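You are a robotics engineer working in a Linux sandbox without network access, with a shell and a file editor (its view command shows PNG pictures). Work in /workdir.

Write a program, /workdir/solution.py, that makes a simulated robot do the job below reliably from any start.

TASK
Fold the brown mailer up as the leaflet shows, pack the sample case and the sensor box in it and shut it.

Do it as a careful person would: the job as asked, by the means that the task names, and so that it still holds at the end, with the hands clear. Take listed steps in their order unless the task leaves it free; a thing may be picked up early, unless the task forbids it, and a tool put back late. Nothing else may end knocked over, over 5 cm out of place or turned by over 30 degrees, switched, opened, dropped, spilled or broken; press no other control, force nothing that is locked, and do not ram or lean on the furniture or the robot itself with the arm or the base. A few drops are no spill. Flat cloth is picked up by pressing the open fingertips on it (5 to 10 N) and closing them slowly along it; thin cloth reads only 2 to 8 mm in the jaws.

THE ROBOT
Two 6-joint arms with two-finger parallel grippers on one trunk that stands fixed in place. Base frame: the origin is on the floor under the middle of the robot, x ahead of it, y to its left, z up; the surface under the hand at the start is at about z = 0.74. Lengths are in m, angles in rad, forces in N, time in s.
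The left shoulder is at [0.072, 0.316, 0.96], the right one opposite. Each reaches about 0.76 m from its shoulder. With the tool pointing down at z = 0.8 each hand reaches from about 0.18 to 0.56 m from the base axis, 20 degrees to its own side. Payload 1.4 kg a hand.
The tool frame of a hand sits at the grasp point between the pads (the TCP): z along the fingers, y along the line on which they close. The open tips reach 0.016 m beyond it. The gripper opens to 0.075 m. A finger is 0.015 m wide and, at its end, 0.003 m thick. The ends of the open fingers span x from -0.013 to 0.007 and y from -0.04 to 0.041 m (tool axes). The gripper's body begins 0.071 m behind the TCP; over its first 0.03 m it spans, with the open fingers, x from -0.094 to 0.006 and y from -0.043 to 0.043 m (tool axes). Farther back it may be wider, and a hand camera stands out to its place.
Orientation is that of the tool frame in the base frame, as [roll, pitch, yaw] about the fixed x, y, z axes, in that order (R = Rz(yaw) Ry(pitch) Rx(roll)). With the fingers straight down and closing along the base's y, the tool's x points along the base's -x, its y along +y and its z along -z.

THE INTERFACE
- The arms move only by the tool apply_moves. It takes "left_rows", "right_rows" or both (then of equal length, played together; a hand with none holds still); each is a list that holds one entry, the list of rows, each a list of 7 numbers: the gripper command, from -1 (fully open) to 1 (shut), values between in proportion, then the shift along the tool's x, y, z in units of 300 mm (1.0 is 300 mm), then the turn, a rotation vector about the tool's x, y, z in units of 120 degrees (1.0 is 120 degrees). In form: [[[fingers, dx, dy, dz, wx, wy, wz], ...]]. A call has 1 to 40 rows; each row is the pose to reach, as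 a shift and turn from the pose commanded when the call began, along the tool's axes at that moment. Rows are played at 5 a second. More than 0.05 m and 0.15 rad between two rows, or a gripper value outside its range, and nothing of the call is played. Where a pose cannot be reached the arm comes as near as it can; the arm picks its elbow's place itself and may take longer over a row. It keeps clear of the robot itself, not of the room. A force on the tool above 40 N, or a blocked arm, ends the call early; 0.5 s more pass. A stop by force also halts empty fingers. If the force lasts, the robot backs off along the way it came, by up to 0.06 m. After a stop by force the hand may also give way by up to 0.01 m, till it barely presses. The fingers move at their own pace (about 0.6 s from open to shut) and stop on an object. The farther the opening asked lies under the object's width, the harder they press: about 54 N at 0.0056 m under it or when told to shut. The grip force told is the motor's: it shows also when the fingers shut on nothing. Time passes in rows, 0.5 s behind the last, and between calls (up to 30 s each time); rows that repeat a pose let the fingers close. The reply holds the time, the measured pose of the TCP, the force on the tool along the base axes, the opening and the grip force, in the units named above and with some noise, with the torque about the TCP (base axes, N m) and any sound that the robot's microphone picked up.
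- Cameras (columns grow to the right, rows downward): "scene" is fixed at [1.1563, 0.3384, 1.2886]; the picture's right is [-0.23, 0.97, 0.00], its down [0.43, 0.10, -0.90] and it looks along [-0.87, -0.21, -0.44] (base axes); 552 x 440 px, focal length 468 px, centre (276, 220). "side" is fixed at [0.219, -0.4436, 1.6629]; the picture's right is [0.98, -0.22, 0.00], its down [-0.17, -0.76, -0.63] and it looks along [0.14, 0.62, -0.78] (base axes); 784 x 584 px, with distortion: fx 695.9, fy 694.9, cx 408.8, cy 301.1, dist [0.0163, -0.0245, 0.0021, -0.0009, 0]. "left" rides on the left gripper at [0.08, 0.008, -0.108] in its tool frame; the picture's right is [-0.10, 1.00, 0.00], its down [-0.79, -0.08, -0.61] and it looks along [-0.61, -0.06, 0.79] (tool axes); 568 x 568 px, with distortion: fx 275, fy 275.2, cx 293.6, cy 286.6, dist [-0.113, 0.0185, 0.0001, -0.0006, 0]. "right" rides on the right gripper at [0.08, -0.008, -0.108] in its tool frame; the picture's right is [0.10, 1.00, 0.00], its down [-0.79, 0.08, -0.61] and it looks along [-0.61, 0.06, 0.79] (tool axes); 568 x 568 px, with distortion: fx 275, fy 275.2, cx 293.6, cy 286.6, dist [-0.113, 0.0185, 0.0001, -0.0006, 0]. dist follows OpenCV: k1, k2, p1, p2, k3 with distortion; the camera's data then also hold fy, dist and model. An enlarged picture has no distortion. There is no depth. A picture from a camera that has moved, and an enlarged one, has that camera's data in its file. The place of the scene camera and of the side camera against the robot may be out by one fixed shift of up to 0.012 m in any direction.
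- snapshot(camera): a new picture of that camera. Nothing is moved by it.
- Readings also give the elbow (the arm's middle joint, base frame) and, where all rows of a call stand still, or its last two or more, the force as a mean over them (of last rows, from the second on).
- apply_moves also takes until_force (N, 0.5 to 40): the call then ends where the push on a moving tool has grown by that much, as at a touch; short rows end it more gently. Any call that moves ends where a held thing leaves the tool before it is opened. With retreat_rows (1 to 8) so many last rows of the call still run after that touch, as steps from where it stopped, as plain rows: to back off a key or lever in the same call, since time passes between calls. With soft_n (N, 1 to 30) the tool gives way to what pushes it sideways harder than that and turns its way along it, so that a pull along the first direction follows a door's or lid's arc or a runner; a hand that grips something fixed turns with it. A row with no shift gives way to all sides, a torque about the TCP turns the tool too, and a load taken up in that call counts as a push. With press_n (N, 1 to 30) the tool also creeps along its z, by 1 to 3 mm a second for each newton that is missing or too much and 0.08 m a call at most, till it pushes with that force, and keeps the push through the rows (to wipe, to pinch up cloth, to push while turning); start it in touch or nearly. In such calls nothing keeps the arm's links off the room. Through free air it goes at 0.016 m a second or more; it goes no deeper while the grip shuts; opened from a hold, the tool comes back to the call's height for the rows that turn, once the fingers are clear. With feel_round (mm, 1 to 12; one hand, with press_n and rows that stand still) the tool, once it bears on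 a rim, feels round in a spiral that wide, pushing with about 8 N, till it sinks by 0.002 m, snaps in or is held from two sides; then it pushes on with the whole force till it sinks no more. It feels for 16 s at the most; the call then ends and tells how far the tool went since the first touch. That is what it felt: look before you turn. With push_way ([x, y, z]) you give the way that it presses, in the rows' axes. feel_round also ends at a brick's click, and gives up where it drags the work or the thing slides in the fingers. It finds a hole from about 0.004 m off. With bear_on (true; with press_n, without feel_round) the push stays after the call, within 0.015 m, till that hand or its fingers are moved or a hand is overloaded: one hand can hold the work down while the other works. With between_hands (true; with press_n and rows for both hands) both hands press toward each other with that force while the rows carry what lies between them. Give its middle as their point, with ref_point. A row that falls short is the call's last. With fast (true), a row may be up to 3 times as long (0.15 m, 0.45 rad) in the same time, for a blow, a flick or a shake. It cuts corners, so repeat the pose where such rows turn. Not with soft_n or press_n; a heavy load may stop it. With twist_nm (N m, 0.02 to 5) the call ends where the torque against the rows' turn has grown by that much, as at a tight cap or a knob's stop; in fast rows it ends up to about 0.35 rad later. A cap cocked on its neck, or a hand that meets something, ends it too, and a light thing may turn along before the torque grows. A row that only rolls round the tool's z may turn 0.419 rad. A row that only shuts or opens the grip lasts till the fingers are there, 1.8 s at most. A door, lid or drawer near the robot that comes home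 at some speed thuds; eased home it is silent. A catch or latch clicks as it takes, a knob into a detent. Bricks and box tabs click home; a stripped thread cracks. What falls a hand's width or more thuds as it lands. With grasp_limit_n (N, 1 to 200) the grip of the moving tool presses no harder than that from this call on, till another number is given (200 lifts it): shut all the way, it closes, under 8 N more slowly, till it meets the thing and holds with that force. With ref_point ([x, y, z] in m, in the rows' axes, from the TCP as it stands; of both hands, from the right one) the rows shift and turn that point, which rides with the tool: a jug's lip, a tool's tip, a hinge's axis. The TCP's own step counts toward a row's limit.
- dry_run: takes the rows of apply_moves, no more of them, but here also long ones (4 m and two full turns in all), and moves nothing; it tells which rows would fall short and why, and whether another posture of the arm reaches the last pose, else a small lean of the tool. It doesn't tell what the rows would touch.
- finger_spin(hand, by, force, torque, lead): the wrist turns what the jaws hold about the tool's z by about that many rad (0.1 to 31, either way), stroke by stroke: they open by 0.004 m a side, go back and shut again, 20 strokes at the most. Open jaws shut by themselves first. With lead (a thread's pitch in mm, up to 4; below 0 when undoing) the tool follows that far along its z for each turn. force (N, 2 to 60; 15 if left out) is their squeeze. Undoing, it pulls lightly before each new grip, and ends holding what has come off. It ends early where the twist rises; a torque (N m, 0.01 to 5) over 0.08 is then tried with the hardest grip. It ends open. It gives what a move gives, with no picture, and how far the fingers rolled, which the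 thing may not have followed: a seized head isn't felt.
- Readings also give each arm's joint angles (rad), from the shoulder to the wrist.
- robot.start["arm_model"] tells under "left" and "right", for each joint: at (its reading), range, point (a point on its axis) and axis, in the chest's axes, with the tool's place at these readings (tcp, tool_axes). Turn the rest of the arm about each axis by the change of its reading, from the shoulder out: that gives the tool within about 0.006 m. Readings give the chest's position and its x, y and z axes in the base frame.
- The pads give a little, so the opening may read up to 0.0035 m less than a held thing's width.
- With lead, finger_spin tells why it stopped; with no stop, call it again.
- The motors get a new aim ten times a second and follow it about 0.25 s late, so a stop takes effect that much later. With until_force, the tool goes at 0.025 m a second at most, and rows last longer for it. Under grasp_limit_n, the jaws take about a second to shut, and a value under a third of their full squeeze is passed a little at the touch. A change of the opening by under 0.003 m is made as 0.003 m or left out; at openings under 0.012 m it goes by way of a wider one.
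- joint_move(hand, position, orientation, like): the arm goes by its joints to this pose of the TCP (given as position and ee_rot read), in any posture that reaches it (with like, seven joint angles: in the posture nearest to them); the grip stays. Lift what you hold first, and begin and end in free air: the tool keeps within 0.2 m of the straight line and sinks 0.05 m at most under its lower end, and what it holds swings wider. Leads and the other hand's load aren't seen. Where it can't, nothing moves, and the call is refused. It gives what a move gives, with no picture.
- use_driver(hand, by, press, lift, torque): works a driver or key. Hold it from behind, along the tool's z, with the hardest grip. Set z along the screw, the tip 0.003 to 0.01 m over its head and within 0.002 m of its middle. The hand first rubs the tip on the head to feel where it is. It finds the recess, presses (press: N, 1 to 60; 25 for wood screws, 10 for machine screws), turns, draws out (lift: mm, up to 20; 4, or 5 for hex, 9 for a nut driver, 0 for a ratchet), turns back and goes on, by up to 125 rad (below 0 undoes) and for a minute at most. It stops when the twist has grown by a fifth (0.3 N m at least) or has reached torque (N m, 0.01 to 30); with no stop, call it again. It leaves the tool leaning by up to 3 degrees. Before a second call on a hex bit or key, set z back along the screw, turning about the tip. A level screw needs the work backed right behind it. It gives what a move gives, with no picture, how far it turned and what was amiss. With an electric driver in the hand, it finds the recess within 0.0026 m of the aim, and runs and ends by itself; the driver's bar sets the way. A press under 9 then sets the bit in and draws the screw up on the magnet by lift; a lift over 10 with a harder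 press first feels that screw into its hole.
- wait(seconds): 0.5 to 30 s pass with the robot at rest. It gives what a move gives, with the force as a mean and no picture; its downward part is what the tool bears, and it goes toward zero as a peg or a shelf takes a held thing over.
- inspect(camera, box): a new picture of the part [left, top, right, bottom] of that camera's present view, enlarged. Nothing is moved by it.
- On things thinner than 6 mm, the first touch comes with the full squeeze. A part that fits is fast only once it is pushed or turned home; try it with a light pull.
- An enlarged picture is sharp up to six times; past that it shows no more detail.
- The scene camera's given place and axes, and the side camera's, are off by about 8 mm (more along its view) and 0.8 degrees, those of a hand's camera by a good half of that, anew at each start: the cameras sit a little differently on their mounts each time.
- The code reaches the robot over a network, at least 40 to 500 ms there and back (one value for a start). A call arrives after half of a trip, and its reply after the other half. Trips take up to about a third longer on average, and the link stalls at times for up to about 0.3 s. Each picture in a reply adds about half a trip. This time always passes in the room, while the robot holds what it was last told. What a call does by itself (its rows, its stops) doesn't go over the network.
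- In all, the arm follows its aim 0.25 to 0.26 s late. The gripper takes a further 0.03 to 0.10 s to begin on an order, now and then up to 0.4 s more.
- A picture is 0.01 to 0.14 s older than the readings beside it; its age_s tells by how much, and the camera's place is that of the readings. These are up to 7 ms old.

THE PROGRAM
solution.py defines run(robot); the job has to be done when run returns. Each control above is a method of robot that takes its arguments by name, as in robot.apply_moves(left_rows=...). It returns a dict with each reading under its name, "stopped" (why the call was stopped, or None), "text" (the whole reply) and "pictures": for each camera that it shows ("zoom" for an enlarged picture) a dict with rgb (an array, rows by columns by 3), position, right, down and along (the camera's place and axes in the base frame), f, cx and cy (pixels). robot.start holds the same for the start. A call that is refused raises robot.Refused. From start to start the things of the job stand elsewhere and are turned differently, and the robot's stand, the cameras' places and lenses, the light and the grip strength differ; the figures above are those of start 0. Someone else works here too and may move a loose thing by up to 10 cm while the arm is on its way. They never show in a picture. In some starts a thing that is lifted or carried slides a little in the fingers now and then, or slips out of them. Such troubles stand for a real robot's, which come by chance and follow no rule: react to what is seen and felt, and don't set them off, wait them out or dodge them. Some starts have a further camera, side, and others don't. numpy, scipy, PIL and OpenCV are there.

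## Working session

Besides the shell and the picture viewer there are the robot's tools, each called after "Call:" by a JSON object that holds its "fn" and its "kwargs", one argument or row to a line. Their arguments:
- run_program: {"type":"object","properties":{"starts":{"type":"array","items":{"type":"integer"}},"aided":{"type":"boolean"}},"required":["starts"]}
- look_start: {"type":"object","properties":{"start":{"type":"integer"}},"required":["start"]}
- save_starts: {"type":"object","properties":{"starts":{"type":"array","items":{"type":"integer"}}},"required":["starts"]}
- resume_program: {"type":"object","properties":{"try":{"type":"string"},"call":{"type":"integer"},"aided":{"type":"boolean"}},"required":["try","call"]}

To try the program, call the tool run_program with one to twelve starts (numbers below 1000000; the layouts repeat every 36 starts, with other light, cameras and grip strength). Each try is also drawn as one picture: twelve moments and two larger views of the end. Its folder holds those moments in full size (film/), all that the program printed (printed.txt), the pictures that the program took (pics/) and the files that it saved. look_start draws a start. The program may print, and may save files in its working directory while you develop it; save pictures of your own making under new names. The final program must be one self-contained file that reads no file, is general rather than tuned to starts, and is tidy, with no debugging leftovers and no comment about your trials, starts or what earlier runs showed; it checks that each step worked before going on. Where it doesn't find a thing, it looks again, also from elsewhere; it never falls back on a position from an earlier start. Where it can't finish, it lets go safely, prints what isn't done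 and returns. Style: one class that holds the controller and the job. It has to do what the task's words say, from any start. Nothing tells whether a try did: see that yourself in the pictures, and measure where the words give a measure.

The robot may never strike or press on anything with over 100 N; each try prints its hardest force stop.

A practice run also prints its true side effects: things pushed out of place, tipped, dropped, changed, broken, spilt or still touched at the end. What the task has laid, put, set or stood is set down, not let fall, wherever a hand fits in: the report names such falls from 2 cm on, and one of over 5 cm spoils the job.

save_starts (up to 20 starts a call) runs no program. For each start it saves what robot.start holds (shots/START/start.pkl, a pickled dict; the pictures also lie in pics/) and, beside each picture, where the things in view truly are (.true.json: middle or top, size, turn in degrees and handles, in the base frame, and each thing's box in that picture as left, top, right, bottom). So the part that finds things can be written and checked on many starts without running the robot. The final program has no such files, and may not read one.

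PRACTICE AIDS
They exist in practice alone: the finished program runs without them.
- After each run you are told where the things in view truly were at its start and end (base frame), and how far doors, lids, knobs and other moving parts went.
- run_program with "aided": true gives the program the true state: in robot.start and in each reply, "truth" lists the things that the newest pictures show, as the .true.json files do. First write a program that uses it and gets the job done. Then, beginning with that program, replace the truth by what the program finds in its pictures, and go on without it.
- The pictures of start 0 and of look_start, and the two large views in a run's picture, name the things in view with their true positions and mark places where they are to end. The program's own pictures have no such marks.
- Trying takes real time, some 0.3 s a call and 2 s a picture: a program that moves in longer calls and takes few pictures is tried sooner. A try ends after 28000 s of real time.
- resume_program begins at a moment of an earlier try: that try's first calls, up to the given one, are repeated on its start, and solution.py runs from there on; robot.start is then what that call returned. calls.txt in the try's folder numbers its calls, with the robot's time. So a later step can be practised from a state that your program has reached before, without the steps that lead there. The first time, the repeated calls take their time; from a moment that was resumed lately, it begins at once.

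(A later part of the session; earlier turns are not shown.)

```bash
cd /workdir; cat src/e_fold.py src/e_walls.py
```

```text
    # ------------------------------------------------------------ the flat blank

    def holder(self, s, busy, line=0, aside=45):
        """A waypoint for pressing the blank down near a line y = const, with room for the other hand, or None."""
        def pressing(x, y, out, ahead, roll):
            R = lean(about(Z, s * roll) @ -X, ahead, -s * out)
            return pose(R, carried(self.box, (x, y, CARD)) + 7 * np.hypot(*R[:2, 2]) * Z - R @ TIP), 0

        def ways(waypoint):
            return {s: [(pose(p=45 * Z) @ waypoint[0], 0), waypoint, self.strained(s, waypoint, -28 * Z)], -s: busy}

        spots = np.vstack([grid((-80, -45, 0, 45, 80), (-98, -45, 0, 45, 98, 165)), grid((-140, 140), (-40, 0, 40))])
        usual = -aside * s * self.box[1, :2]
        spots = [(x, y, np.linalg.norm(usual - (x, y))) for x, y in spots if abs(y - line) < 95
                 and leeway(self.posture(s, pressing(x, y, 20, 0, 0)[0])) > -0.25]
        variants = sorted(itertools.product(spots, (20, 30, 10, 40, 0), (0, -15, 15, -30), (0, -45, 45)),
                          key=lambda v: v[0][2] / 4 + abs(v[1] - 20) + abs(v[2]) + abs(v[3]) / 3)
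        return self.choose((pressing(x, y, *rest) for (x, y, _), *rest in variants), ways, 30)

    def bear_down(self, s, waypoint, force):
        self.travel(s, (pose(p=25 * Z) @ waypoint[0], 0))
        self.go(s, waypoint, step=6, hold=0)
        self.press(s, -force * Z)

    def ease_off(self, s, height=45):
        if self.push[s].any():
            self.press(s, NO_PUSH, hold=2)
            self.go(s, self.by(s, height * Z), hold=0)

    def prying(self, panel, flip, lean_by):
        """Waypoints of the outer of the open fingers for each phase of creasing an ear or a side wall."""
        (hinge, edge, radius, slant, top, *_), out = CREASES[panel], panel[1] * X

        def arc(angle, radius, tilt=5, z=0):
            (cos, sin), R = polar(angle), lean(flip * TOWARD_ROBOT, panel[1] * tilt, lean_by)
            point = hinge + radius * (cos * out + sin * Z) + (z + 5 * abs(R[1, 2])) * Z
            return self.at(point, R, OPEN, TIP + np.sign(R[:, 1] @ out) * OPEN / 2 * Y)

        low, sweep = 1600 / edge, [arc(angle, radius, slant, 3 + slant / 10) for angle in np.linspace(0, top, 10)]
        return {'hover': [arc(self.value(panel) / 2, edge + 16, z=30)],
                'touch': [arc(0, edge + 12, z=12), arc(0, edge + 9, z=-1), arc(0, edge, z=-1)],
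                'lift': [arc(low / 2, edge), arc(low, edge)],
                'bend': [arc(angle, edge) for angle in np.linspace(low, 38, 4)[1:]],
                'sweep': [arc(35, edge + 25), arc(15, edge + 25, slant), arc(0, edge + 15, slant, 8), *sweep],
                'leave': [*sweep[-2:4:-1], arc(50, edge + 15, slant), arc(55, edge + 30, 15, 10)]}

    def plan_crease(self, panel):
        """Hand, its phases and the other hand's hold for creasing a panel where the blank lies, or None."""
        def busy(phases):
            return [*phases['hover'], phases['touch'][-1], *phases['sweep'][1:3], phases['sweep'][-1]]

        hinge = CREASES[panel][0]
        for s in sorted(SIDES, key=lambda t: np.linalg.norm(SHOULDER[t] - carried(self.box, hinge * (1.4, 1, 0)))):
            ways = (self.prying(panel, flip, lean_by) for lean_by in (0, 10, -10, 20, -20, 30, -30) for flip in SIDES)
            phases = self.choose(ways, lambda phases: {s: busy(phases)})
            held = self.push[-s].any() and abs(self.fingertip(-s)[1] - hinge[1]) < 102
            if phases and held and self.spare({s: busy(phases), -s: [self.by(-s)]}) > 20:
                return s, phases, self.by(-s)
            hold = phases and self.holder(-s, busy(phases), hinge[1])
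            if hold:
                return s, phases, hold
        return None

    def crease(self, panel):
        """While one hand holds the blank down, lift an ear or a side wall by its edge and bend it over till it stays up."""
        out, (*_, least, rest) = panel[1] * X, CREASES[panel]
        for force in least + np.array([0, 1.5, 3, 0]):
            if self.value(panel) > 0.75 * rest:
                return
            plan = self.plan_crease(panel)
            if plan is None:
                raise RuntimeError(f'the {panel[0]} is out of reach')
            s, phases, hold = plan
            before = np.linalg.inv(self.box)
            if not (self.push[-s].any() and np.allclose(hold[0], self.aim(-s))):
                for t in SIDES:
                    self.ease_off(t)
                self.approach({s: self.shifted(*phases['hover'], 30 * Z), -s: self.shifted(hold, 25 * Z)})
                self.sight(-s)
                self.bear_down(-s, (self.box @ before @ hold[0], 0), 28)
            self.travel(s, *phases['hover'])
            self.doubt('mailer', NUDGED)
            self.sight(s)
            phases = {name: [(self.box @ before @ T, gap) for T, gap in way] for name, way in phases.items()}
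            if self.value(panel) < 10:
                self.go(s, *phases['touch'], step=3, hold=0)
                self.press(s, -force * out - 2 * Z)
                self.rep(s,'edge')
                if self.lag(s) @ out < -10:
                    raise RuntimeError('the finger missed the edge, or the blank slid')
                self.go(s, *phases['lift'], push=-force * (out + 0.2 * Z), step=8, hold=0)
                self.go(s, *phases['bend'], push=-2.5 * out, step=8)
                self.rep(s,'pried')
            self.go(s, *phases['sweep'][:3], push=NO_PUSH, hold=0)
            self.go(s, *phases['sweep'][3:], step=10)
            self.rep(s,'swept')
            self.go(s, *phases['leave'], step=15)
            self.expect({panel: rest}, 8)
            self.doubt(PANELS[panel][0] if panel in EARS else ('ridge', panel[1]), 1 if panel in EARS else 5)
            self.sight(s, {}, {panel: rest / 2}, {panel: 5})
        if self.value(panel) < 0.75 * rest:
            raise RuntimeError(f'the {panel[0]} does not stay up')

    def by_ear(self, ear, lean_by, flip=1, depth=35, along=35):
        """Waypoints, by the angles of the ear and its wall, for a hand that pinches an ear from its free end."""
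        wall, s = ear[0].split()[0], ear[1]
        point = s * (105 + depth), (66.5 + along) * (1 if wall == 'back' else -1)
        way = np.array([-s, -1]) * polar(lean_by)

        def pinch(angle, wall_angle=0, gap=0, back=0):
            return self.pinching(ear, {wall: wall_angle, ear: angle}, point, way, (0, -flip), gap, back)

        return pinch

    def take(self, s, pinch, *angles, back=45):
        """Close the fingers on a panel, after a look from just short of it."""
        self.travel(s, pinch(*angles, 56, back))
        self.doubt('mailer', NUDGED / 2)
        self.sight(s)
        self.go(s, pinch(*angles, 56), step=10, hold=0)
        self.go(s, pinch(*angles), hold=4)
        self.rep(s,'pinch')
        self.check_pinch(s)

    def check_pinch(self, s):
        if not 0.8 < self.read_gap(s) < 5:
            raise RuntimeError('the fingers missed the card')

    def release(self, s, waypoint, gap=56, back=45):
        self.go(s, waypoint, step=10, hold=0)
        self.go(s, (waypoint[0], gap), push=NO_PUSH, hold=3)
        self.go(s, self.by(s, back=back))

    def along(self, way, poses):
        """Waypoints that keep their place on the mailer while it goes through poses."""
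        return [(pose_ @ np.linalg.inv(self.box) @ T, gap) for (T, gap), pose_ in zip(way, poses)]

    def toward(self, x, count):
        """Poses of the mailer on its way to lying square before the robot, x away."""
        now = self.value('mailer')
        return [planar(*place) for place in np.linspace(now, (x, 0, now[2] + wrapped(-90 - now[2])), count + 1)[1:]]

    def haul(self, ways, poses, **options):
        """Take the mailer, which the hands pinch, through poses on the table, and the hands through waypoints on it."""
        self.move({s: self.along(way, poses) for s, way in ways.items()}, **{'step': 14, 'turn': 4, **options})
        self.state[SCENE][:3] = flat(poses[-1])
        self.doubt('mailer', NUDGED * 1.5)

    def plan_haul(self, plan):
        """The ear, hand and pinch that take the blank farthest along a plan, the ear's angle, and how far."""
        offers = []
        for ear in EARS:
            raised = self.value(ear) > 50
            if not raised and (carried(self.box, CREASES[ear][0] + 65 * ear[1] * X)[0] < self.depth - 530
                               or self.plan_crease(ear) is None):
                continue
            for lean_by, angle, flip, s in itertools.product((0, 15, -15, 30, -30), (85, 65, 105), SIDES, SIDES):
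                pinch = self.by_ear(ear, lean_by, flip)
                way = [[pinch(angle), pinch(75, 0, 56, 45)], [pinch(angle), pinch(angle, 0, 56, 45)]]
                count = len([*itertools.takewhile(lambda T: self.spare(
                    {s: self.along(way[T is not plan[0]], [T, T])}) > 15, plan)])
                offers.append((count - (not raised) * min(2, count / 3), ear, s, pinch, angle, count))
                if count == len(plan):
                    break
        offers = [offer for offer in offers if offer[-1] >= min(len(plan), 5)]
        return max(offers, key=lambda offer: offer[0])[1:] if offers else None

    def shoves(self, goal):
        """Pushes on the blank's rim, as the fingertip's track and the blank's poses, the most helpful first."""
        offers, items = [], placed(self.scene)
        for x, y, u, v in RIM:
            point, way = np.array([x, y, 0]), -np.array([u, v, 0])
            turn = np.cross(point - PIVOT, way)[2] / 150 ** 2
            step = pose(p=PIVOT) @ planar(*way[:2], np.degrees(turn)) @ pose(p=-PIVOT)
            step = np.linalg.matrix_power(step, int(20 / (1 + (150 * turn) ** 2)))
            poses = [self.box]
            while len(poses) < 7:
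                poses.append(poses[-1] @ step)
                outline = carried(poses[-1], OUTLINE)
                if outline[:, 0].max() > self.depth - 5 or min(
                        from_things(np.c_[outline, np.zeros(len(outline))], items)[len(PANELS):]) < 12:
                    break
                track = np.array([carried(self.box, point - 20 * way), *[carried(T, point - 5 * way) for T in poses]])
                if sample(self.table, table_cell(track)).min() > 15 and len(poses) > 2:
                    offers.append((np.square(outline - carried(goal, OUTLINE)).mean(), track, poses[-1]))
        return [offer[1:] for offer in sorted(offers, key=lambda offer: offer[0])]

    def shove(self, goal):
        """Push the blank some way toward a pose with the shut fingertips, which trail on the table."""
        for track, after in self.shoves(goal):
            def trailing(s, tilt, roll):
                R = lean(about(Z, roll) @ unit(SHOULDER[s] - track[0]), *tilt * unit(track[-1] - track[0])[:2])
                return s, [(pose(R, point + 7 * np.hypot(*R[:2, 2]) * Z - R @ TIP), 0) for point in track]

            variants = itertools.starmap(trailing, itertools.product(SIDES, (12, 24), (0, 60, -60)))
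            s, way = self.choose(variants, lambda variant: dict([variant])) or (None, None)
            if way and self.headroom(s, self.posture(s, pose(p=30 * Z) @ way[0][0]), 0) > 15:
                break
        else:
            raise RuntimeError('the blank is out of reach')
        self.retire(-s)
        self.bear_down(s, way[0], 2.5)
        self.rep(s,'down')
        self.go(s, *way[1:], step=7)
        self.rep(s,'shoved')
        self.ease_off(s)
        self.retire(s)
        place, _ = self.search('blank', [self.shoot(t) for t in SIDES], flat(after), (70, 70, 25))
        self.believe('mailer', place, (10, 10, 3))
        self.find_mailer()

    def place_blank(self):
        """Bring the flat blank before the robot with its lid pointing away, leading it by a raised ear."""
        goal = np.array([self.flat_x, 0, -90])
        for _ in range(16):
            miss = self.value('mailer') - goal
            if abs(miss[0]) < 7 and abs(miss[1]) < 12 and abs(wrapped(miss[2])) < 2.5:
                return
            self.tell=False
            plan = self.slide_plan(goal)
            for t in SIDES:
                self.ease_off(t)
            offer = self.plan_haul(plan)
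            if offer is None:
                self.note('shove',self.value('mailer'))
                self.shove(plan[:7][-1])
                continue
            ear, s, pinch, angle, count = offer
            self.tell=True; self.note('haul',ear,s,angle,count,len(self.slide_plan(goal)))
            self.crease(ear)
            for t in SIDES:
                self.ease_off(t)
            self.retire(-s)
            self.take(s, pinch, 75, 0)
            self.go(s, pinch(angle), hold=0)
            self.haul({s: [pinch(angle)] * count}, self.slide_plan(goal)[:count], hold=2)
            self.rep(s,'hauled')
            self.release(s, pinch(angle))
            self.doubt(ear, 5)
            self.sight(s)
        raise RuntimeError('the blank does not come into place')

    def crease_ears(self):
        for ear in EARS:
            self.crease(ear)
        for s in SIDES:
            self.ease_off(s)

    # ------------------------------------------------------------ the walls

    def crank(self, wall, goal, x=None, ear_from=80, depth=38, along=35):
        """With the right hand on its ear, turn the front or back wall up to an angle, bringing the mailer to x."""
        def way(pinch):
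            return [pinch(*angles) for angles in np.linspace((ear_from, self.value(wall)), (91, goal), 9)[1:]]

        def poses():
            return self.toward(x, 8) if x else [self.box] * 8

        ear, start = (wall + ' ear', RIGHT), self.value(wall)
        pinches = (self.by_ear(ear, lean_by, 1, depth, along) for lean_by in range(-40, 60, 6))
        pinch = self.choose(pinches, lambda pinch: {
            RIGHT: [pinch(ear_from, start, 56, 30), pinch(ear_from, start), *self.along(way(pinch), poses())[3::4]]}, np.inf)
        if pinch is None:
            raise RuntimeError(f'the {wall} wall is out of reach')
        self.take(RIGHT, pinch, ear_from, start, back=30)
        self.haul({RIGHT: way(pinch)}, poses(), push={RIGHT: -5 * Z}, step=8)
        self.rep(RIGHT,'top')
        self.expect({wall: goal}, 4)
        return pinch

    def crease_wall(self, wall, goal, x):
        rest = 0.55 * goal - 5
        if self.value(wall) > rest - 7 and abs(self.value('mailer')[0] - x) < 12:
            return
        self.retire(LEFT)
        pinch = self.crank(wall, goal, x)
        self.go(RIGHT, pinch(90, 0.85 * goal), pinch(90, 0.7 * goal), step=10, hold=0)
        self.release(RIGHT, pinch(90, rest + 2), back=30)
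        self.expect({wall: rest}, 4)
        self.retire(RIGHT)
        self.sight(RIGHT, {}, {wall: 0})
        if self.value(wall) < rest - 7:
            raise RuntimeError(f'the {wall} wall does not stay up')

    def raise_front(self):
        """Get a finger under the front wall, sweep it up, pinch it, and so bring the mailer to its place."""
        def arc(angle, radius, tilt, z):
            (cos, sin), (ahead, out) = polar(angle), polar(tilt)
            R = frame((-0.27, out, -ahead), X)
            return self.at((72, -66.5 - radius * cos, radius * sin + z), R, OPEN, TIP - np.sign(R[1, 1]) * OPEN / 2 * Y)

        def pinch(angle, gap=0):
            waypoint = self.pinching('front', {'front': angle}, (72, -106.5), (-0.27, 1), (1, 0), gap)
            return self.shifted(waypoint, folded('front', {'front': angle})[:3, 2] * max(gap / 2 - 1.5, 0))

        hold = self.holder(LEFT, [arc(0, 70, 25, 6), arc(65, 42, 25, 2), pinch(93)], aside=0)
        if hold is None:
            raise RuntimeError('the front wall is out of reach')
        self.approach({LEFT: self.shifted(hold, 25 * Z), RIGHT: arc(0, 72, 10, 70)})
        self.bear_down(LEFT, hold, 25)
        self.doubt('mailer', NUDGED / 2)
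        self.sight(RIGHT)
        self.go(RIGHT, arc(0, 72, 25, 25), arc(0, 70, 25, 6), step=12, hold=0)
        self.go(RIGHT, arc(0, 55, 25, 6), arc(10, 50, 25, 4), step=6, hold=0)
        self.go(RIGHT, arc(25, 42, 25, 2), arc(35, 42, 25, 2), step=6, push=(0, 3, 3), hold=0)
        self.peek(RIGHT,'swept')
        self.go(RIGHT, *[arc(angle, 42, 25, 2) for angle in (45, 55, 65)], step=6, push=(0, 5, 2.5))
        self.peek(RIGHT,'swept')
        self.go(RIGHT, *[pinch(65, gap) for gap in (60, 45, 30, 15, 0)], step=4, hold=3)
        self.peek(RIGHT,'pinch')
        self.check_pinch(RIGHT)
        self.go(RIGHT, *map(pinch, (75, 85, 93)), step=6, push=(0, 2, -6))
        self.peek(RIGHT,'up')
        self.trim[RIGHT] = self.lag(RIGHT) * Z
        self.go(RIGHT, pinch(93), push=-3 * Z)
        self.ease_off(LEFT, 90)
        self.expect({'front': 91}, 3)
        self.expect({('front ear', s): 84 for s in SIDES})
        self.haul({RIGHT: [pinch(93)] * 2}, self.toward(self.tray_x, 2), step=8)
        self.peek(RIGHT,'hauled')
        self.settle(RIGHT, (1, 1, 0))
        self.go(RIGHT, pinch(96), push=-10 * Z, hold=3)
        self.peek(RIGHT,'hauled')

    def straddle(self, s, height=0, roll=0, gap=72):
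        """The waypoint at which the slanted edges of the open fingers lie across the top of a side of the mailer."""
        R = about(X, roll) @ lean(-s * X, 30 * s)
        return self.at((107 * s, -gap / 2 - 2, 60 + height), R, gap, np.array([-28, -np.sign(R[1, 1]) * (gap / 2 + 2), -11]))

    def stand_walls(self):
        """Stand the front and back walls up; the left hand keeps them so by bearing on their ears."""
        self.raise_front()
        self.travel(LEFT, self.straddle(LEFT, 70, 14))
        self.sight(LEFT)
        self.go(LEFT, self.straddle(LEFT, 20, 14))
        self.settle(LEFT, (1, 1, 0))
        self.go(LEFT, self.straddle(LEFT, 0, 14), step=4, hold=0)
        self.press(LEFT, -12 * Z)
        self.rep(LEFT,'press')
        self.grip(RIGHT, 50, push=NO_PUSH)
        self.go(RIGHT, self.by(RIGHT, (25, 0, 70)))
        self.doubt('front', 4)
        pinch = self.crank('back', 91, None, 75, 30, 43)
        self.go(LEFT, self.straddle(LEFT), turn=2.3, push=-24 * Z, hold=3)
        self.rep(LEFT,'both')
        self.grip(RIGHT, 24, hold=4, push=NO_PUSH)
        self.go(RIGHT, self.by(RIGHT, (0, -5, 50)), self.at((125, -10, 150), lean(TOWARD_ROBOT, 10, -20), 24), step=15)
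        self.expect({'front': 89, 'back': 89}, 3)
        self.expect({ear: 84 for ear in EARS})
        for panel in TOP:
            self.doubt(panel, 3)
        self.sight(RIGHT)
        if min(self.value('front'), self.value('back')) < 83:
            raise RuntimeError('the walls do not stand')

    def astride(self, s, x, z, tilt, gap):
        """The waypoint that has the inner fingertip at x, z over a side of the mailer, the wrist tilted outward."""
        R = frame((-s * polar(tilt)[1], 0.34, -polar(tilt)[0]), TOWARD_ROBOT)
        return self.at((s * x, -12, z), R, gap, TIP - np.sign(s * R[0, 1]) * gap / 2 * Y)

    def roll_side(self, s):
        """Turn a side wall up and roll its inner half over the ears; pressing close to the ridge folds that first."""
        def finger(*where):
            return self.astride(s, *where)

        def on_wall(outer, fold, tilt, gap, off=1):
            x, _, z = carried(folded(('inner', s), side_wall(s, outer, fold)), (198 * s, 0, -off))
            return finger(s * x, z, tilt, gap)

        self.travel(s, finger(215, 170, 20, 45))
        self.doubt('mailer', NUDGED / 2)
        self.sight(s)
        if self.value(('ridge', s)) + self.value(('inner', s)) < 50:
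            self.go(s, finger(225, 90, 42, 45), step=30, hold=0)
            self.go(s, on_wall(self.value(('outer', s)), 7, 42, 45, 8), step=15, hold=0)
            self.go(s, on_wall(65, 10, 32, 45), on_wall(80, 14, 24, 45), on_wall(91, 20, 18, 45), step=8)
            self.rep(s,'upright')
            self.go(s, *[on_wall(91, fold, 15, 40) for fold in (28, 36, 45)], step=6, push=(-3 * s, 0, -4))
            self.rep(s,'level')
            self.go(s, on_wall(91, 52, 12, 38), on_wall(91, 60, 12, 38), step=4, push=-6 * Z)
        else:
            self.go(s, finger(125, 140, 42, OPEN), finger(118, 85, 42, OPEN), hold=0)
            self.go(s, finger(95, 86, 42, OPEN), finger(56, 102, 42, OPEN), step=8)
            self.peek(s,'upright')
            self.go(s, finger(78, 66, 15, 38), step=6, push=-2 * Z)
        self.rep(s,'past')
        self.go(s, finger(86, 48, 5, 36), finger(84, 26, 0, 39), step=4, push=-4 * Z)
        self.rep(s,'deep')

    def push_tabs(self, s):
        """Squeeze a rolled side wall together, and bear down with a grip so light that the pads drag its tabs home."""
        self.go(s, self.astride(s, 89, 26, 0, 31), self.astride(s, 93, 26, 0, 23), self.astride(s, 105, 26, 0, 0),
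                step=30, hold=5, push=NO_PUSH)
        for _ in range(4):
            self.grip(s, 0, hold=5, grasp_limit_n=16)
            self.note('grip',self.read_gap(s),self.reply[NAME[s]+'_finger_force'])
            if self.read_gap(s) < 9.8 and self.reply[NAME[s] + '_finger_force'] < 25:
                break
            self.grip(s, self.read_gap(s) + 5, hold=2, grasp_limit_n=200)
            self.grip(s, 0, hold=5)
        self.heard, height = '', self.fingertip(s)[2]
        for force, squeeze in ((24, 16), (34, 16), (34, 10)):
            if 'click' not in self.heard and self.fingertip(s)[2] > height - 12:
                self.go(s, self.by(s), push=(4 * s, force / 4, -force), hold=5, grasp_limit_n=squeeze)
                self.peek(s,force); self.note(self.reply[NAME[s]+'_force'],self.reply[NAME[s]+'_finger_force'],self.fingertip(s)[2])
        self.go(s, self.astride(s, 105, self.fingertip(s)[2], 0, 0), push=NO_PUSH, hold=2)
        self.grip(s, 30, grasp_limit_n=200)
        self.go(s, self.astride(s, 90, 95, 0, 30), hold=0)

    def seat(self, s):
        """Bear down on a rolled side wall, which presses its tabs home and holds the mailer."""
        self.travel(s, self.straddle(s, 40, gap=64), self.straddle(s, 22, gap=64))
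        self.go(s, self.straddle(s, 8, gap=64), step=5, hold=0)
        self.press(s, -26 * Z, hold=4)
        self.peek(s,'seat'); self.note(self.reply[NAME[s]+'_force'])

    def unseat(self, s):
        self.press(s, NO_PUSH)
        self.go(s, self.by(s, (0, -10, 50)), self.by(s, (40 * s, -20, 100)))

    def latch(self, s):
        """Roll a side wall in and lock it, while the other hand holds the mailer."""
        for _ in range(3):
            self.roll_side(s)
            self.push_tabs(s)
            self.expect(side_wall(s, 90, 90), 3)
            self.expect({(ear, s): 90 for ear in ('front ear', 'back ear')}, 1)
            for panel in TOP:
                self.doubt(panel, 2)
            self.seat(s)
            self.unseat(s)
            self.sight(s, {}, side_wall(s, 48, 54))
            if self.value(('outer', s)) > 80:
                return
        raise RuntimeError(f'the {NAME[s]} side wall does not stay locked')

    def crease_sides(self):
        for s in SIDES:
            self.crease(('outer', s))
        for s in SIDES:
            self.ease_off(s)

    def crease_walls(self):
        self.crease_wall('back', 63, self.wall_x)
        self.crease_wall('front', 42, self.wall_x)

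    def roll_right(self):
        self.latch(RIGHT)

    def roll_left(self):
        self.seat(RIGHT)
        self.unseat(LEFT)
        self.latch(LEFT)
        self.unseat(RIGHT)
```

```bash
cd /workdir; cat src/d_job.py; cat dev/harness.py; cat dev/exp.py
```

```text
    # ------------------------------------------------------------ finding things

    def attempt(self, what, act, tries=3):
        """Do a step, and after a mishap let go, find the mailer again and repeat it."""
        for _ in range(tries):
            try:
                return act()
            except RuntimeError as mishap:
                print(f'{what}: {mishap}')
                self.let_go()
                self.find_mailer()
        raise RuntimeError('could not ' + what)

    def let_go(self):
        """Open the fingers a little, draw both hands back and take them out of the way."""
        for s in SIDES:
            if self.headroom(s, self.joints[s], self.gap[s]) < 25:
                self.grip(s, max(self.gap[s], min(self.read_gap(s) + 14, OPEN)), push=NO_PUSH, grasp_limit_n=200)
                self.go(s, self.by(s, (0, 0, 15), back=50))
        for s in sorted(SIDES, key=lambda t: self.route(t, self.posture(t, self.rest(t)[0]), self.gap[t])[1]):
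            self.retire(s)

    def overview(self, sides=SIDES, aside=0):
        """Pictures of the whole table."""
        pictures = []
        for s in sides:
            for eye, target, roll in (((330, -400, 380), (470, -500, 0), -40), ((270, -300, 380), (380, -350, 0), 40),
                                      ((330, -200, 380), (470, 100, 0), 40), ((330, -200, 380), (470, -50, 0), -40)):
                eye, target = np.multiply(eye, (1, s, 1)), np.multiply(target, (1, s, 1))
                self.travel(s, self.viewpoint(s, eye - aside * (X / 2 + Z), target, s * roll))
                pictures.append(self.shoot(s))
            self.retire(s)
        return pictures

    def search(self, thing, pictures, middle, spread):
        return hunt(self.views(pictures), marks(thing, self.scene), middle, spread, self.table if thing in ITEMS else None)

    def sight(self, s, *guesses, picture=None):
        """Look, and insist that the mailer is seen."""
        seen = self.look(s, *guesses, picture=picture)
        if seen['mailer'] < 0.5:
            raise RuntimeError('the mailer is not where it was')
        return seen

    def find_mailer(self):
        """With the hands at rest, find where the mailer has got to and how it is folded."""
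        self.doubt('mailer', NUDGED)
        for aside in (None, 0, 60):
            if aside is not None:
                place, _ = self.search('mailer', self.overview(aside=aside), self.value('mailer'), (160, 160, 60))
                self.believe('mailer', place, (10, 10, 3))
            if min([self.look(s)['mailer'] for s in SIDES]) > 0.55:
                return
        raise RuntimeError('cannot find the mailer')

    def survey(self):
        """Find the flat blank, the items, and the free part of the table."""
        self.let_go()
        pictures = [picture for s in SIDES for picture in self.find_blank(s)]
        self.table = table_map(self.views(pictures), self.box)
        x, y, _ = TABLE_CELLS.transpose(2, 0, 1)
        self.depth = min(x[(self.table < 8) & (abs(y) < 150) & (x > 600)], default=900) + 4
        self.note('depth',self.depth)
        for item in ITEMS:
            self.find_item(item, pictures)

    def find_blank(self, s):
        """Find the flat blank with a hand whose flaws are not known yet, and learn them roughly."""
        for aside in (0, 40, 80):
            pictures, state, cov = self.overview([s], aside), self.state.copy(), self.cov.copy()
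            place, score = self.search('blank', pictures, (420, 50, 0), (260, 400, 180))
            self.note('blank',place,score)
            self.believe('mailer', place, (30, 30, 5))
            pictures.sort(key=lambda picture: -shade(self.views([picture]), 'card', carried(self.box, OUTLINE))[1].sum())
            if min([self.look(s, picture=picture)['mailer'] for picture in pictures][:2]) > 0.6:
                self.attempt('measure the hands against the blank', lambda: self.calibrate(s, 3))
                return pictures
            self.state, self.cov = state, cov
        raise RuntimeError('cannot find the mailer')

    def calibrate(self, s, count):
        """Look at the flat blank in varied postures, to learn where the hand and its camera truly are."""
        rng, middle, offers = np.random.default_rng(0), carried(self.box, (0, 60, 0)), []
        for _ in range(3000):
            R = lean(np.r_[polar(rng.uniform(0, 360)), 0], rng.uniform(-35, 5), -s * rng.uniform(-10, 40))
            sight = R @ unit(TIP - self.mount[s][:3, 3] + 15 * X)
            T = pose(R, middle - sight * rng.uniform(230, 330) - R @ self.mount[s][:3, 3])
            q = self.posture(s, T)
            if len(offers) < 50 and leeway(q) > 0.08 and self.headroom(s, q, OPEN) > 30:
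                offers.append((T, q))
            if len(offers) == 50:
                break
        chosen, tips = offers[:1], 0
        while chosen and len(chosen) < count:
            chosen.append(max(offers, key=lambda offer: min(np.linalg.norm(offer[1] - q) for _, q in chosen)))
        while chosen:
            T, _ = chosen.pop(int(np.argmin([abs(q - self.joints[s]).max() for _, q in chosen])))
            self.travel(s, (T, OPEN))
            picture = self.shoot(s)
            tips += self.find_fingertips(s, picture)
            if self.look(s, picture=picture)['mailer'] < 0.5:
                raise RuntimeError('the mailer is not where it was')
        self.retire(s)
        if tips < 2:
            raise RuntimeError('the fingertips did not show')

    def find_item(self, item, pictures=()):
        for aside in (None, 0, 40, 80)[not pictures:]:
            pictures = pictures if aside is None else self.overview(aside=aside)
            place, score = self.search(item, pictures, (480, 50, 0), (350, 680, 180))
            self.note(item,place,score)
            if score > 0.55:
                return self.believe(item, (*place, 0), (6, 6, 6, 0.01))
        raise RuntimeError('cannot find the ' + item)

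    # ------------------------------------------------------------ handling the items

    def grasps(self, item):
        """Ways to take an item across its width, as hand and tool pose in the item's frame, the upright first."""
        ways = grid(SIDES, SIDES, (0, 12, -12, 24, -24, 36, -36), (0, 6, -6, 12, -12), (0, 15, -15, 30, -30))
        for s, flip, along, across, offset in sorted(ways, key=lambda w: abs(w[2:]) @ (1, 3, 0.7)):
            R = lean(flip * X, along, across)
            low = (ITEMS[item][1] / 2 + 10) * abs(R[2, 1]) + 6 * abs(R[2, 0])
            yield int(s), pose(R, np.array([offset, 0, max(5, 2 + low)]) - R @ TIP)

    def grasp(self, item, upright=False):
        """The best grasp within reach for an item where it lies, or None."""
        place = planar(*self.value(item))
        for s, hold in self.grasps(item):
            if upright and hold[2, 2] > -0.999:
                return None
            if all(self.reachable(s, pose(p=z * Z) @ place @ hold, OPEN) for z in (0, 45)):
                return s, hold
        return None

    def pick(self, item, upright=False):
        """Take an item off the table; gives the hand and the tool's pose in the item's frame."""
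        for _ in range(6):
            way = self.grasp(item, upright) or self.grasp(item)
            if way is None:
                raise RuntimeError(f'the {item} is out of reach')
            (s, hold), before = way, self.value(item)
            if self.headroom(-s, self.joints[-s], self.gap[-s]) < 60:
                self.retire(-s)
            self.travel(s, (pose(p=45 * Z) @ planar(*before) @ hold, OPEN))
            self.doubt(item, (5, 5, 4, 0))
            if (self.look(s)[item] or 0) < 0.6:
                place, score = self.search(item, [self.shoot(s)], before[:3], (130, 130, 180))
                self.note(item,'near',place,score)
                self.believe(item, (*place, 0), (6, 6, 6, 0.01)) if score > 0.55 else self.find_item(item)
            elif np.linalg.norm(self.value(item) - before) < 12:
                T = planar(*self.value(item)) @ hold
                self.go(s, (pose(p=28 * Z) @ T, OPEN), (T, OPEN), step=7, hold=2)
                self.grip(s, 0, hold=6, grasp_limit_n=12)
                self.rep(s,'grasp')
                if self.holds(s, item):
                    self.forget(item)
                    return s, hold
                self.grip(s, OPEN, grasp_limit_n=200)
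                self.go(s, self.by(s, (0, 0, 45)))
        raise RuntimeError('cannot grasp the ' + item)

    def holds(self, s, item):
        return abs(self.read_gap(s) - ITEMS[item][1]) < 6

    def carry(self, s, item, *way, **options):
        self.go(s, *[(T, 0) for T in way], **options)
        if not self.holds(s, item):
            self.grip(s, OPEN, grasp_limit_n=200)
            self.go(s, self.by(s, (0, 0, 60)))
            self.retire(s)
            self.find_item(item)
            raise RuntimeError(f'the {item} slipped out')

    def slide_plan(self, goal):
        """Poses of the blank on its way to a goal; a long turn is made where the table has most room."""
        now = self.value('mailer')
        turn = wrapped(goal[2] - now[2])
        start, end = (carried(planar(*place), PIVOT)[:2] for place in (now, goal))
        stops = [np.r_[start, now[2]], np.r_[end, now[2] + turn]]
        if abs(turn) > 35:
            middle = min(end[0], self.depth - 295), end[1]
            first = min(np.linalg.norm(middle - start) / 5, abs(turn) - 30) * np.sign(turn)
            stops[1:1] = np.r_[middle, now[2] + first], np.r_[middle, now[2] + turn - 25 * np.sign(turn)]
        path = [stops[0], *[p for a, b in zip(stops[:-1], stops[1:])
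                            for p in np.linspace(a, b, int(abs((b - a) / (25, 25, 7)).max()) + 2)[1:]]]
        return [planar(*place) @ pose(p=-PIVOT) for place in path]

    def clear_away(self, item):
        """Set an item down out of the blank's way, where it can be taken with an upright hand."""
        outline = np.vstack([OUTLINE, grid((-200, 200), (-95, 95), [0])])
        swept = np.vstack([carried(T, outline)[:, :2] for T in self.slide_plan((self.flat_x, 0, -90))]
                          + [grid(range(260, 500, 20), (-265, 265))])

        def spare(place):
            corners = carried(planar(*place), grid((-1, 0, 1), (-1, 1), [0]) * ITEMS[item] / 2)[:, :2]
            return np.linalg.norm(swept[:, None] - corners, axis=2).min(), sample(self.table, table_cell(corners)).min()

        if spare(self.value(item))[0] > 35 and self.grasp(item, upright=True):
            return
        s, hold = self.pick(item)
        here = self.aim(s)
        places = grid(range(240, 600, 20), -s * np.arange(240, 560, 15), range(0, 360, 30))
        room = np.array([spare(place) for place in places])
        far = np.linalg.norm(places[:, :2] - SHOULDER[s][:2], axis=1)
        merit = np.minimum(np.minimum(room[:, 0], 3 * room[:, 1] - 30), 65) - np.maximum(far - 420, 0) / 2
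        turned = abs(wrapped(places[:, 2] - flat(here @ np.linalg.inv(hold))[2]))
        merit -= np.linalg.norm(places[:, :2] - here[:2, 3], axis=1) / 40 + turned / 30
        for place in places[np.argsort(-merit)]:
            T = planar(*place) @ hold
            way = [pose(p=30 * Z) @ stepped(here, between(here, T) * k) for k in (0, 0.33, 0.67, 1)]
            if all(self.reachable(s, P, 50) for P in [T] + way[1:]):
                break
        self.note('park',place,*spare(place))
        self.carry(s, item, way[0], step=10)
        self.carry(s, item, *way[1:])
        self.carry(s, item, pose(p=-Z) @ T, step=5)
        self.grip(s, OPEN, grasp_limit_n=200)
        self.believe(item, (*place, 0), (6, 6, 6, 0.01))
        self.go(s, self.by(s, (0, 0, 60)))
        if (self.look(s)[item] or 0) < 0.5:
            self.find_item(item)
        self.retire(s)

    @property
    def flat_x(self):
        """How far from the robot the flat blank is worked on: its lid must stay short of what stands behind."""
        return max(np.clip(self.depth - 332, 325, 390), self.depth - 440)

    @property
    def wall_x(self):
        """How far from the robot the front wall is raised."""
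        return max(390, self.flat_x)

    @property
    def tray_x(self):
        """How far from the robot the side walls are rolled: the floor must lie wholly on the table."""
        return max(365, self.depth - 464)

    def prepare(self):
        for item in ITEMS:
            self.attempt('clear the ' + item, lambda: self.clear_away(item))


# ================= development harness (not part of the final program)
import pickle,os,time,traceback,json
np.set_printoptions(precision=1,suppress=True,linewidth=200)
def hinge_name(n):
    n=n.replace('brown mailer ',''); s=1 if n.startswith('right') else -1
    for k,v in (('tuck flap','flap'),('wing',('wing',s)),('lid','lid'),('front ear',('front ear',s)),('back ear',('back ear',s)),('outer',('outer',s)),('top',('ridge',s)),('inner',('inner',s)),('front wall','front'),('back wall','back')):
        if k in n: return v
def short(n): return n[:5] if isinstance(n,str) else 'rl'[n[1]<0]+''.join(w[0] for w in n[0].split())
def truth_scene(things,scene=None):
    sc=np.full(SCENE_SIZE,np.nan) if scene is None else scene.copy()
    for t in things:
        c=np.array(t.get('centre',[0,0,0]))*1e3
        if t['name']=='brown mailer': sc[:3]=c[0],c[1],t['yaw']
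        elif t['name'] in ITEMS: sc[SLOT[t['name']]]=c[0],c[1],t['yaw'],t['foot_top_z'][0]*1e3-TABLE
        elif 'now' in t: sc[SLOT[hinge_name(t['name'])]]=t['now']
    return sc
class Spy:
    def __init__(s,robot,dev): s.robot=robot; s.dev=dev; s.start=robot.start; s.Refused=robot.Refused
    def __getattr__(s,name):
        def call(**k):
            d=s.dev; d.n+=1; r=getattr(s.robot,name)(**k)
            for l in r['text'].split('\n'):
                if l.startswith(('stopped','heard','left hand','right hand')): d.note('   >',l[:200])
            d.truth=r.get('truth',[])
            return r
        return call
class Dev(Packer):
    def __init__(s,robot):
        s.log=open('log.txt','a'); s.n=0; s.told={}; s.bias=None; s.tell=True
        s.robot=Spy(robot,s)
        if not FROM: Packer.__init__(s,s.robot)
    def note(s,*a): print(s.n,*[round(float(x),2) if isinstance(x,(float,np.floating)) else x for x in a],file=s.log,flush=True)
    def save(s,name):
        d={k:v for k,v in s.__dict__.items() if k not in('robot','log','views')}; d['reply']={k:v for k,v in s.reply.items() if k!='pictures'}
        pickle.dump(d,open(f'{name}.pkl','wb')); s.note('CHECKPOINT',name,'t',s.reply['clock'],'real %.0f'%(time.time()-T0),'cpu %.0f'%time.process_time())
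    def shoot(s,h):
        p=Packer.shoot(s,h); p['dev']=d=dict(h=h,n=s.n,reply=dict({k:v for k,v in s.reply.items() if k!='pictures'},truth=s.truth),pic={k:v for k,v in p.items() if k not in('light','tint','card','clear','rgb','white','red','blue','green','hand','stance')},jpg=cv2.imencode('.png',p['rgb'])[1],**{k:pickle.loads(pickle.dumps(getattr(s,k))) for k in('state','cov','sent','push','grey','joints','gap','heading','mount')})
        os.makedirs('looks',exist_ok=True); pickle.dump(d,open(f'looks/{s.n:04d}.pkl','wb')); return p
    def look(s,h,*g,picture=None,**k):
        picture=picture or s.shoot(h); c0=s.camera(picture); b0=s.box; d=picture['dev']; d.update(state=s.state.copy(),cov=s.cov.copy(),guesses=g,kw=k); s.shot=d['reply']
        seen=Packer.look(s,h,*g,picture=picture,**k); d.update(after=s.state.copy()); pickle.dump(d,open(f'looks/{d["n"]:04d}.pkl','wb'))
        tr=truth_scene(s.shot.get('truth',[])); sc=s.scene; txt=[]
        tip=lambda c,b:carried(np.linalg.inv(b)@c@np.linalg.inv(s.mount[h]),TIP)
        txt.append(f'd{tip(s.camera(picture),s.box)-tip(c0,b0)} box{sc[:3]}')
        if np.isfinite(tr[0]):
            e=sc[:3]-tr[:3]; e[2]=wrapped(e[2]); txt.append(f'e{e}')
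        for n in HINGES:
            i=SLOT[n]; bad=abs(sc[i]-tr[i])>3
            if bad or abs(sc[i]-s.told.get(n,0))>2.5: txt.append(f'{short(n)}={sc[i]:.0f}'+(f'!{tr[i]:.0f}' if bad else '')+(f'({seen[n]:.1f})' if seen[n] is not None else '(-)')); s.told[n]=sc[i]
        for n in ITEMS:
            i=SLOT[n]
            if sc[i][0]>0 and seen[n] is not None and (np.linalg.norm(sc[i]-s.told.get(n,0))>1.5):
                e=(sc[i]-tr[i])[:3]; e[2]=wrapped(e[2],180); txt.append(f'{short(n)}{sc[i][:3]}({seen[n]:.1f})'+(f'e{e}' if np.isfinite(e[0]) else '')); s.told[n]=sc[i].copy()
        s.note('look',NAME[h][0],'%.2f'%seen['mailer'],*txt); return seen
    def play(s,rows,options):
        n=len(rows[min(rows)]); worst={}
        for k in range(n):
            A={h:balls(h,inverse(h,rows[h][k][0] if h in rows else s.sent[h]),rows[h][k][1] if h in rows else s.gap[h]) for h in SIDES}
            worst['arms']=min(worst.get('arms',99),from_arm(A[1],A[-1])+4)
            for h in rows: worst['body']=min(worst.get('body',99),from_body(h,A[h])); worst['limit']=min(worst.get('limit',99),1000*leeway(inverse(h,rows[h][k][0]))+1)
        bad={k:round(v) for k,v in worst.items() if v<10}
        if bad: s.note('TIGHT',[NAME[h] for h in rows],bad)
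        Packer.play(s,rows,options)
    def route(s,h,goal,gap):
        r=Packer.route(s,h,goal,gap)
        if r[1]>5: s.note('ROUTE lacks',NAME[h],r[1])
        return r
    def find_fingertips(s,h,p):
        k=Packer.find_fingertips(s,h,p); s.note('tips',k,s.state[FLAWS[h]][28:31]); return k
    def peek(s,h,tag=''):
        s.robot.snapshot(camera=NAME[h]); s.rep(h,tag)
    def rep(s,h,tag=''):
        e=s.box[:3,:3].T@(carried(s.tool(h),TIP)-carried(s.aim(h),TIP)); tr=truth_scene(s.truth)
        s.note(tag,NAME[h][0],'err',e,'gap %.1f'%s.read_gap(h),*([f'true box{tr[:3]}'] if np.isfinite(tr[0]) else []),*[f'{short(n)}:{tr[SLOT[n]]:.0f}' for n in HINGES if abs(tr[SLOT[n]]-s.told.get(n,0))>3])
T0=time.time()
def run(robot):
    cv2.setNumThreads(1)
    b=Dev(robot)
    if FROM: b.trim={s:np.zeros(3) for s in SIDES}; b.__dict__.update(pickle.load(open('/workdir/runs/'+FROM+'.pkl','rb')))
    try:
        for st in STAGES:
            b.note('==',st); eval('b.'+st); b.save(''.join(c for c in st if c.isalnum() or c in '-_'))
    except Exception:
        b.note(traceback.format_exc()[-900:]); print(traceback.format_exc()[-300:])

def jm(self):
    self.note(self.reply['left_force'],between(self.sent[1],self.read_pose(1))*[1,1,1,57,57,57]); t=self.reply['clock']
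    self.adrift.add(1); self.aim_anew(1); self.note(self.adrift,self.reply['clock']-t,self.reply['text'][:150].replace('\n',' | '))
    self.note(self.reply['left_force'],between(self.sent[1],self.read_pose(1))*[1,1,1,57,57,57])
Dev.jm=jm
```

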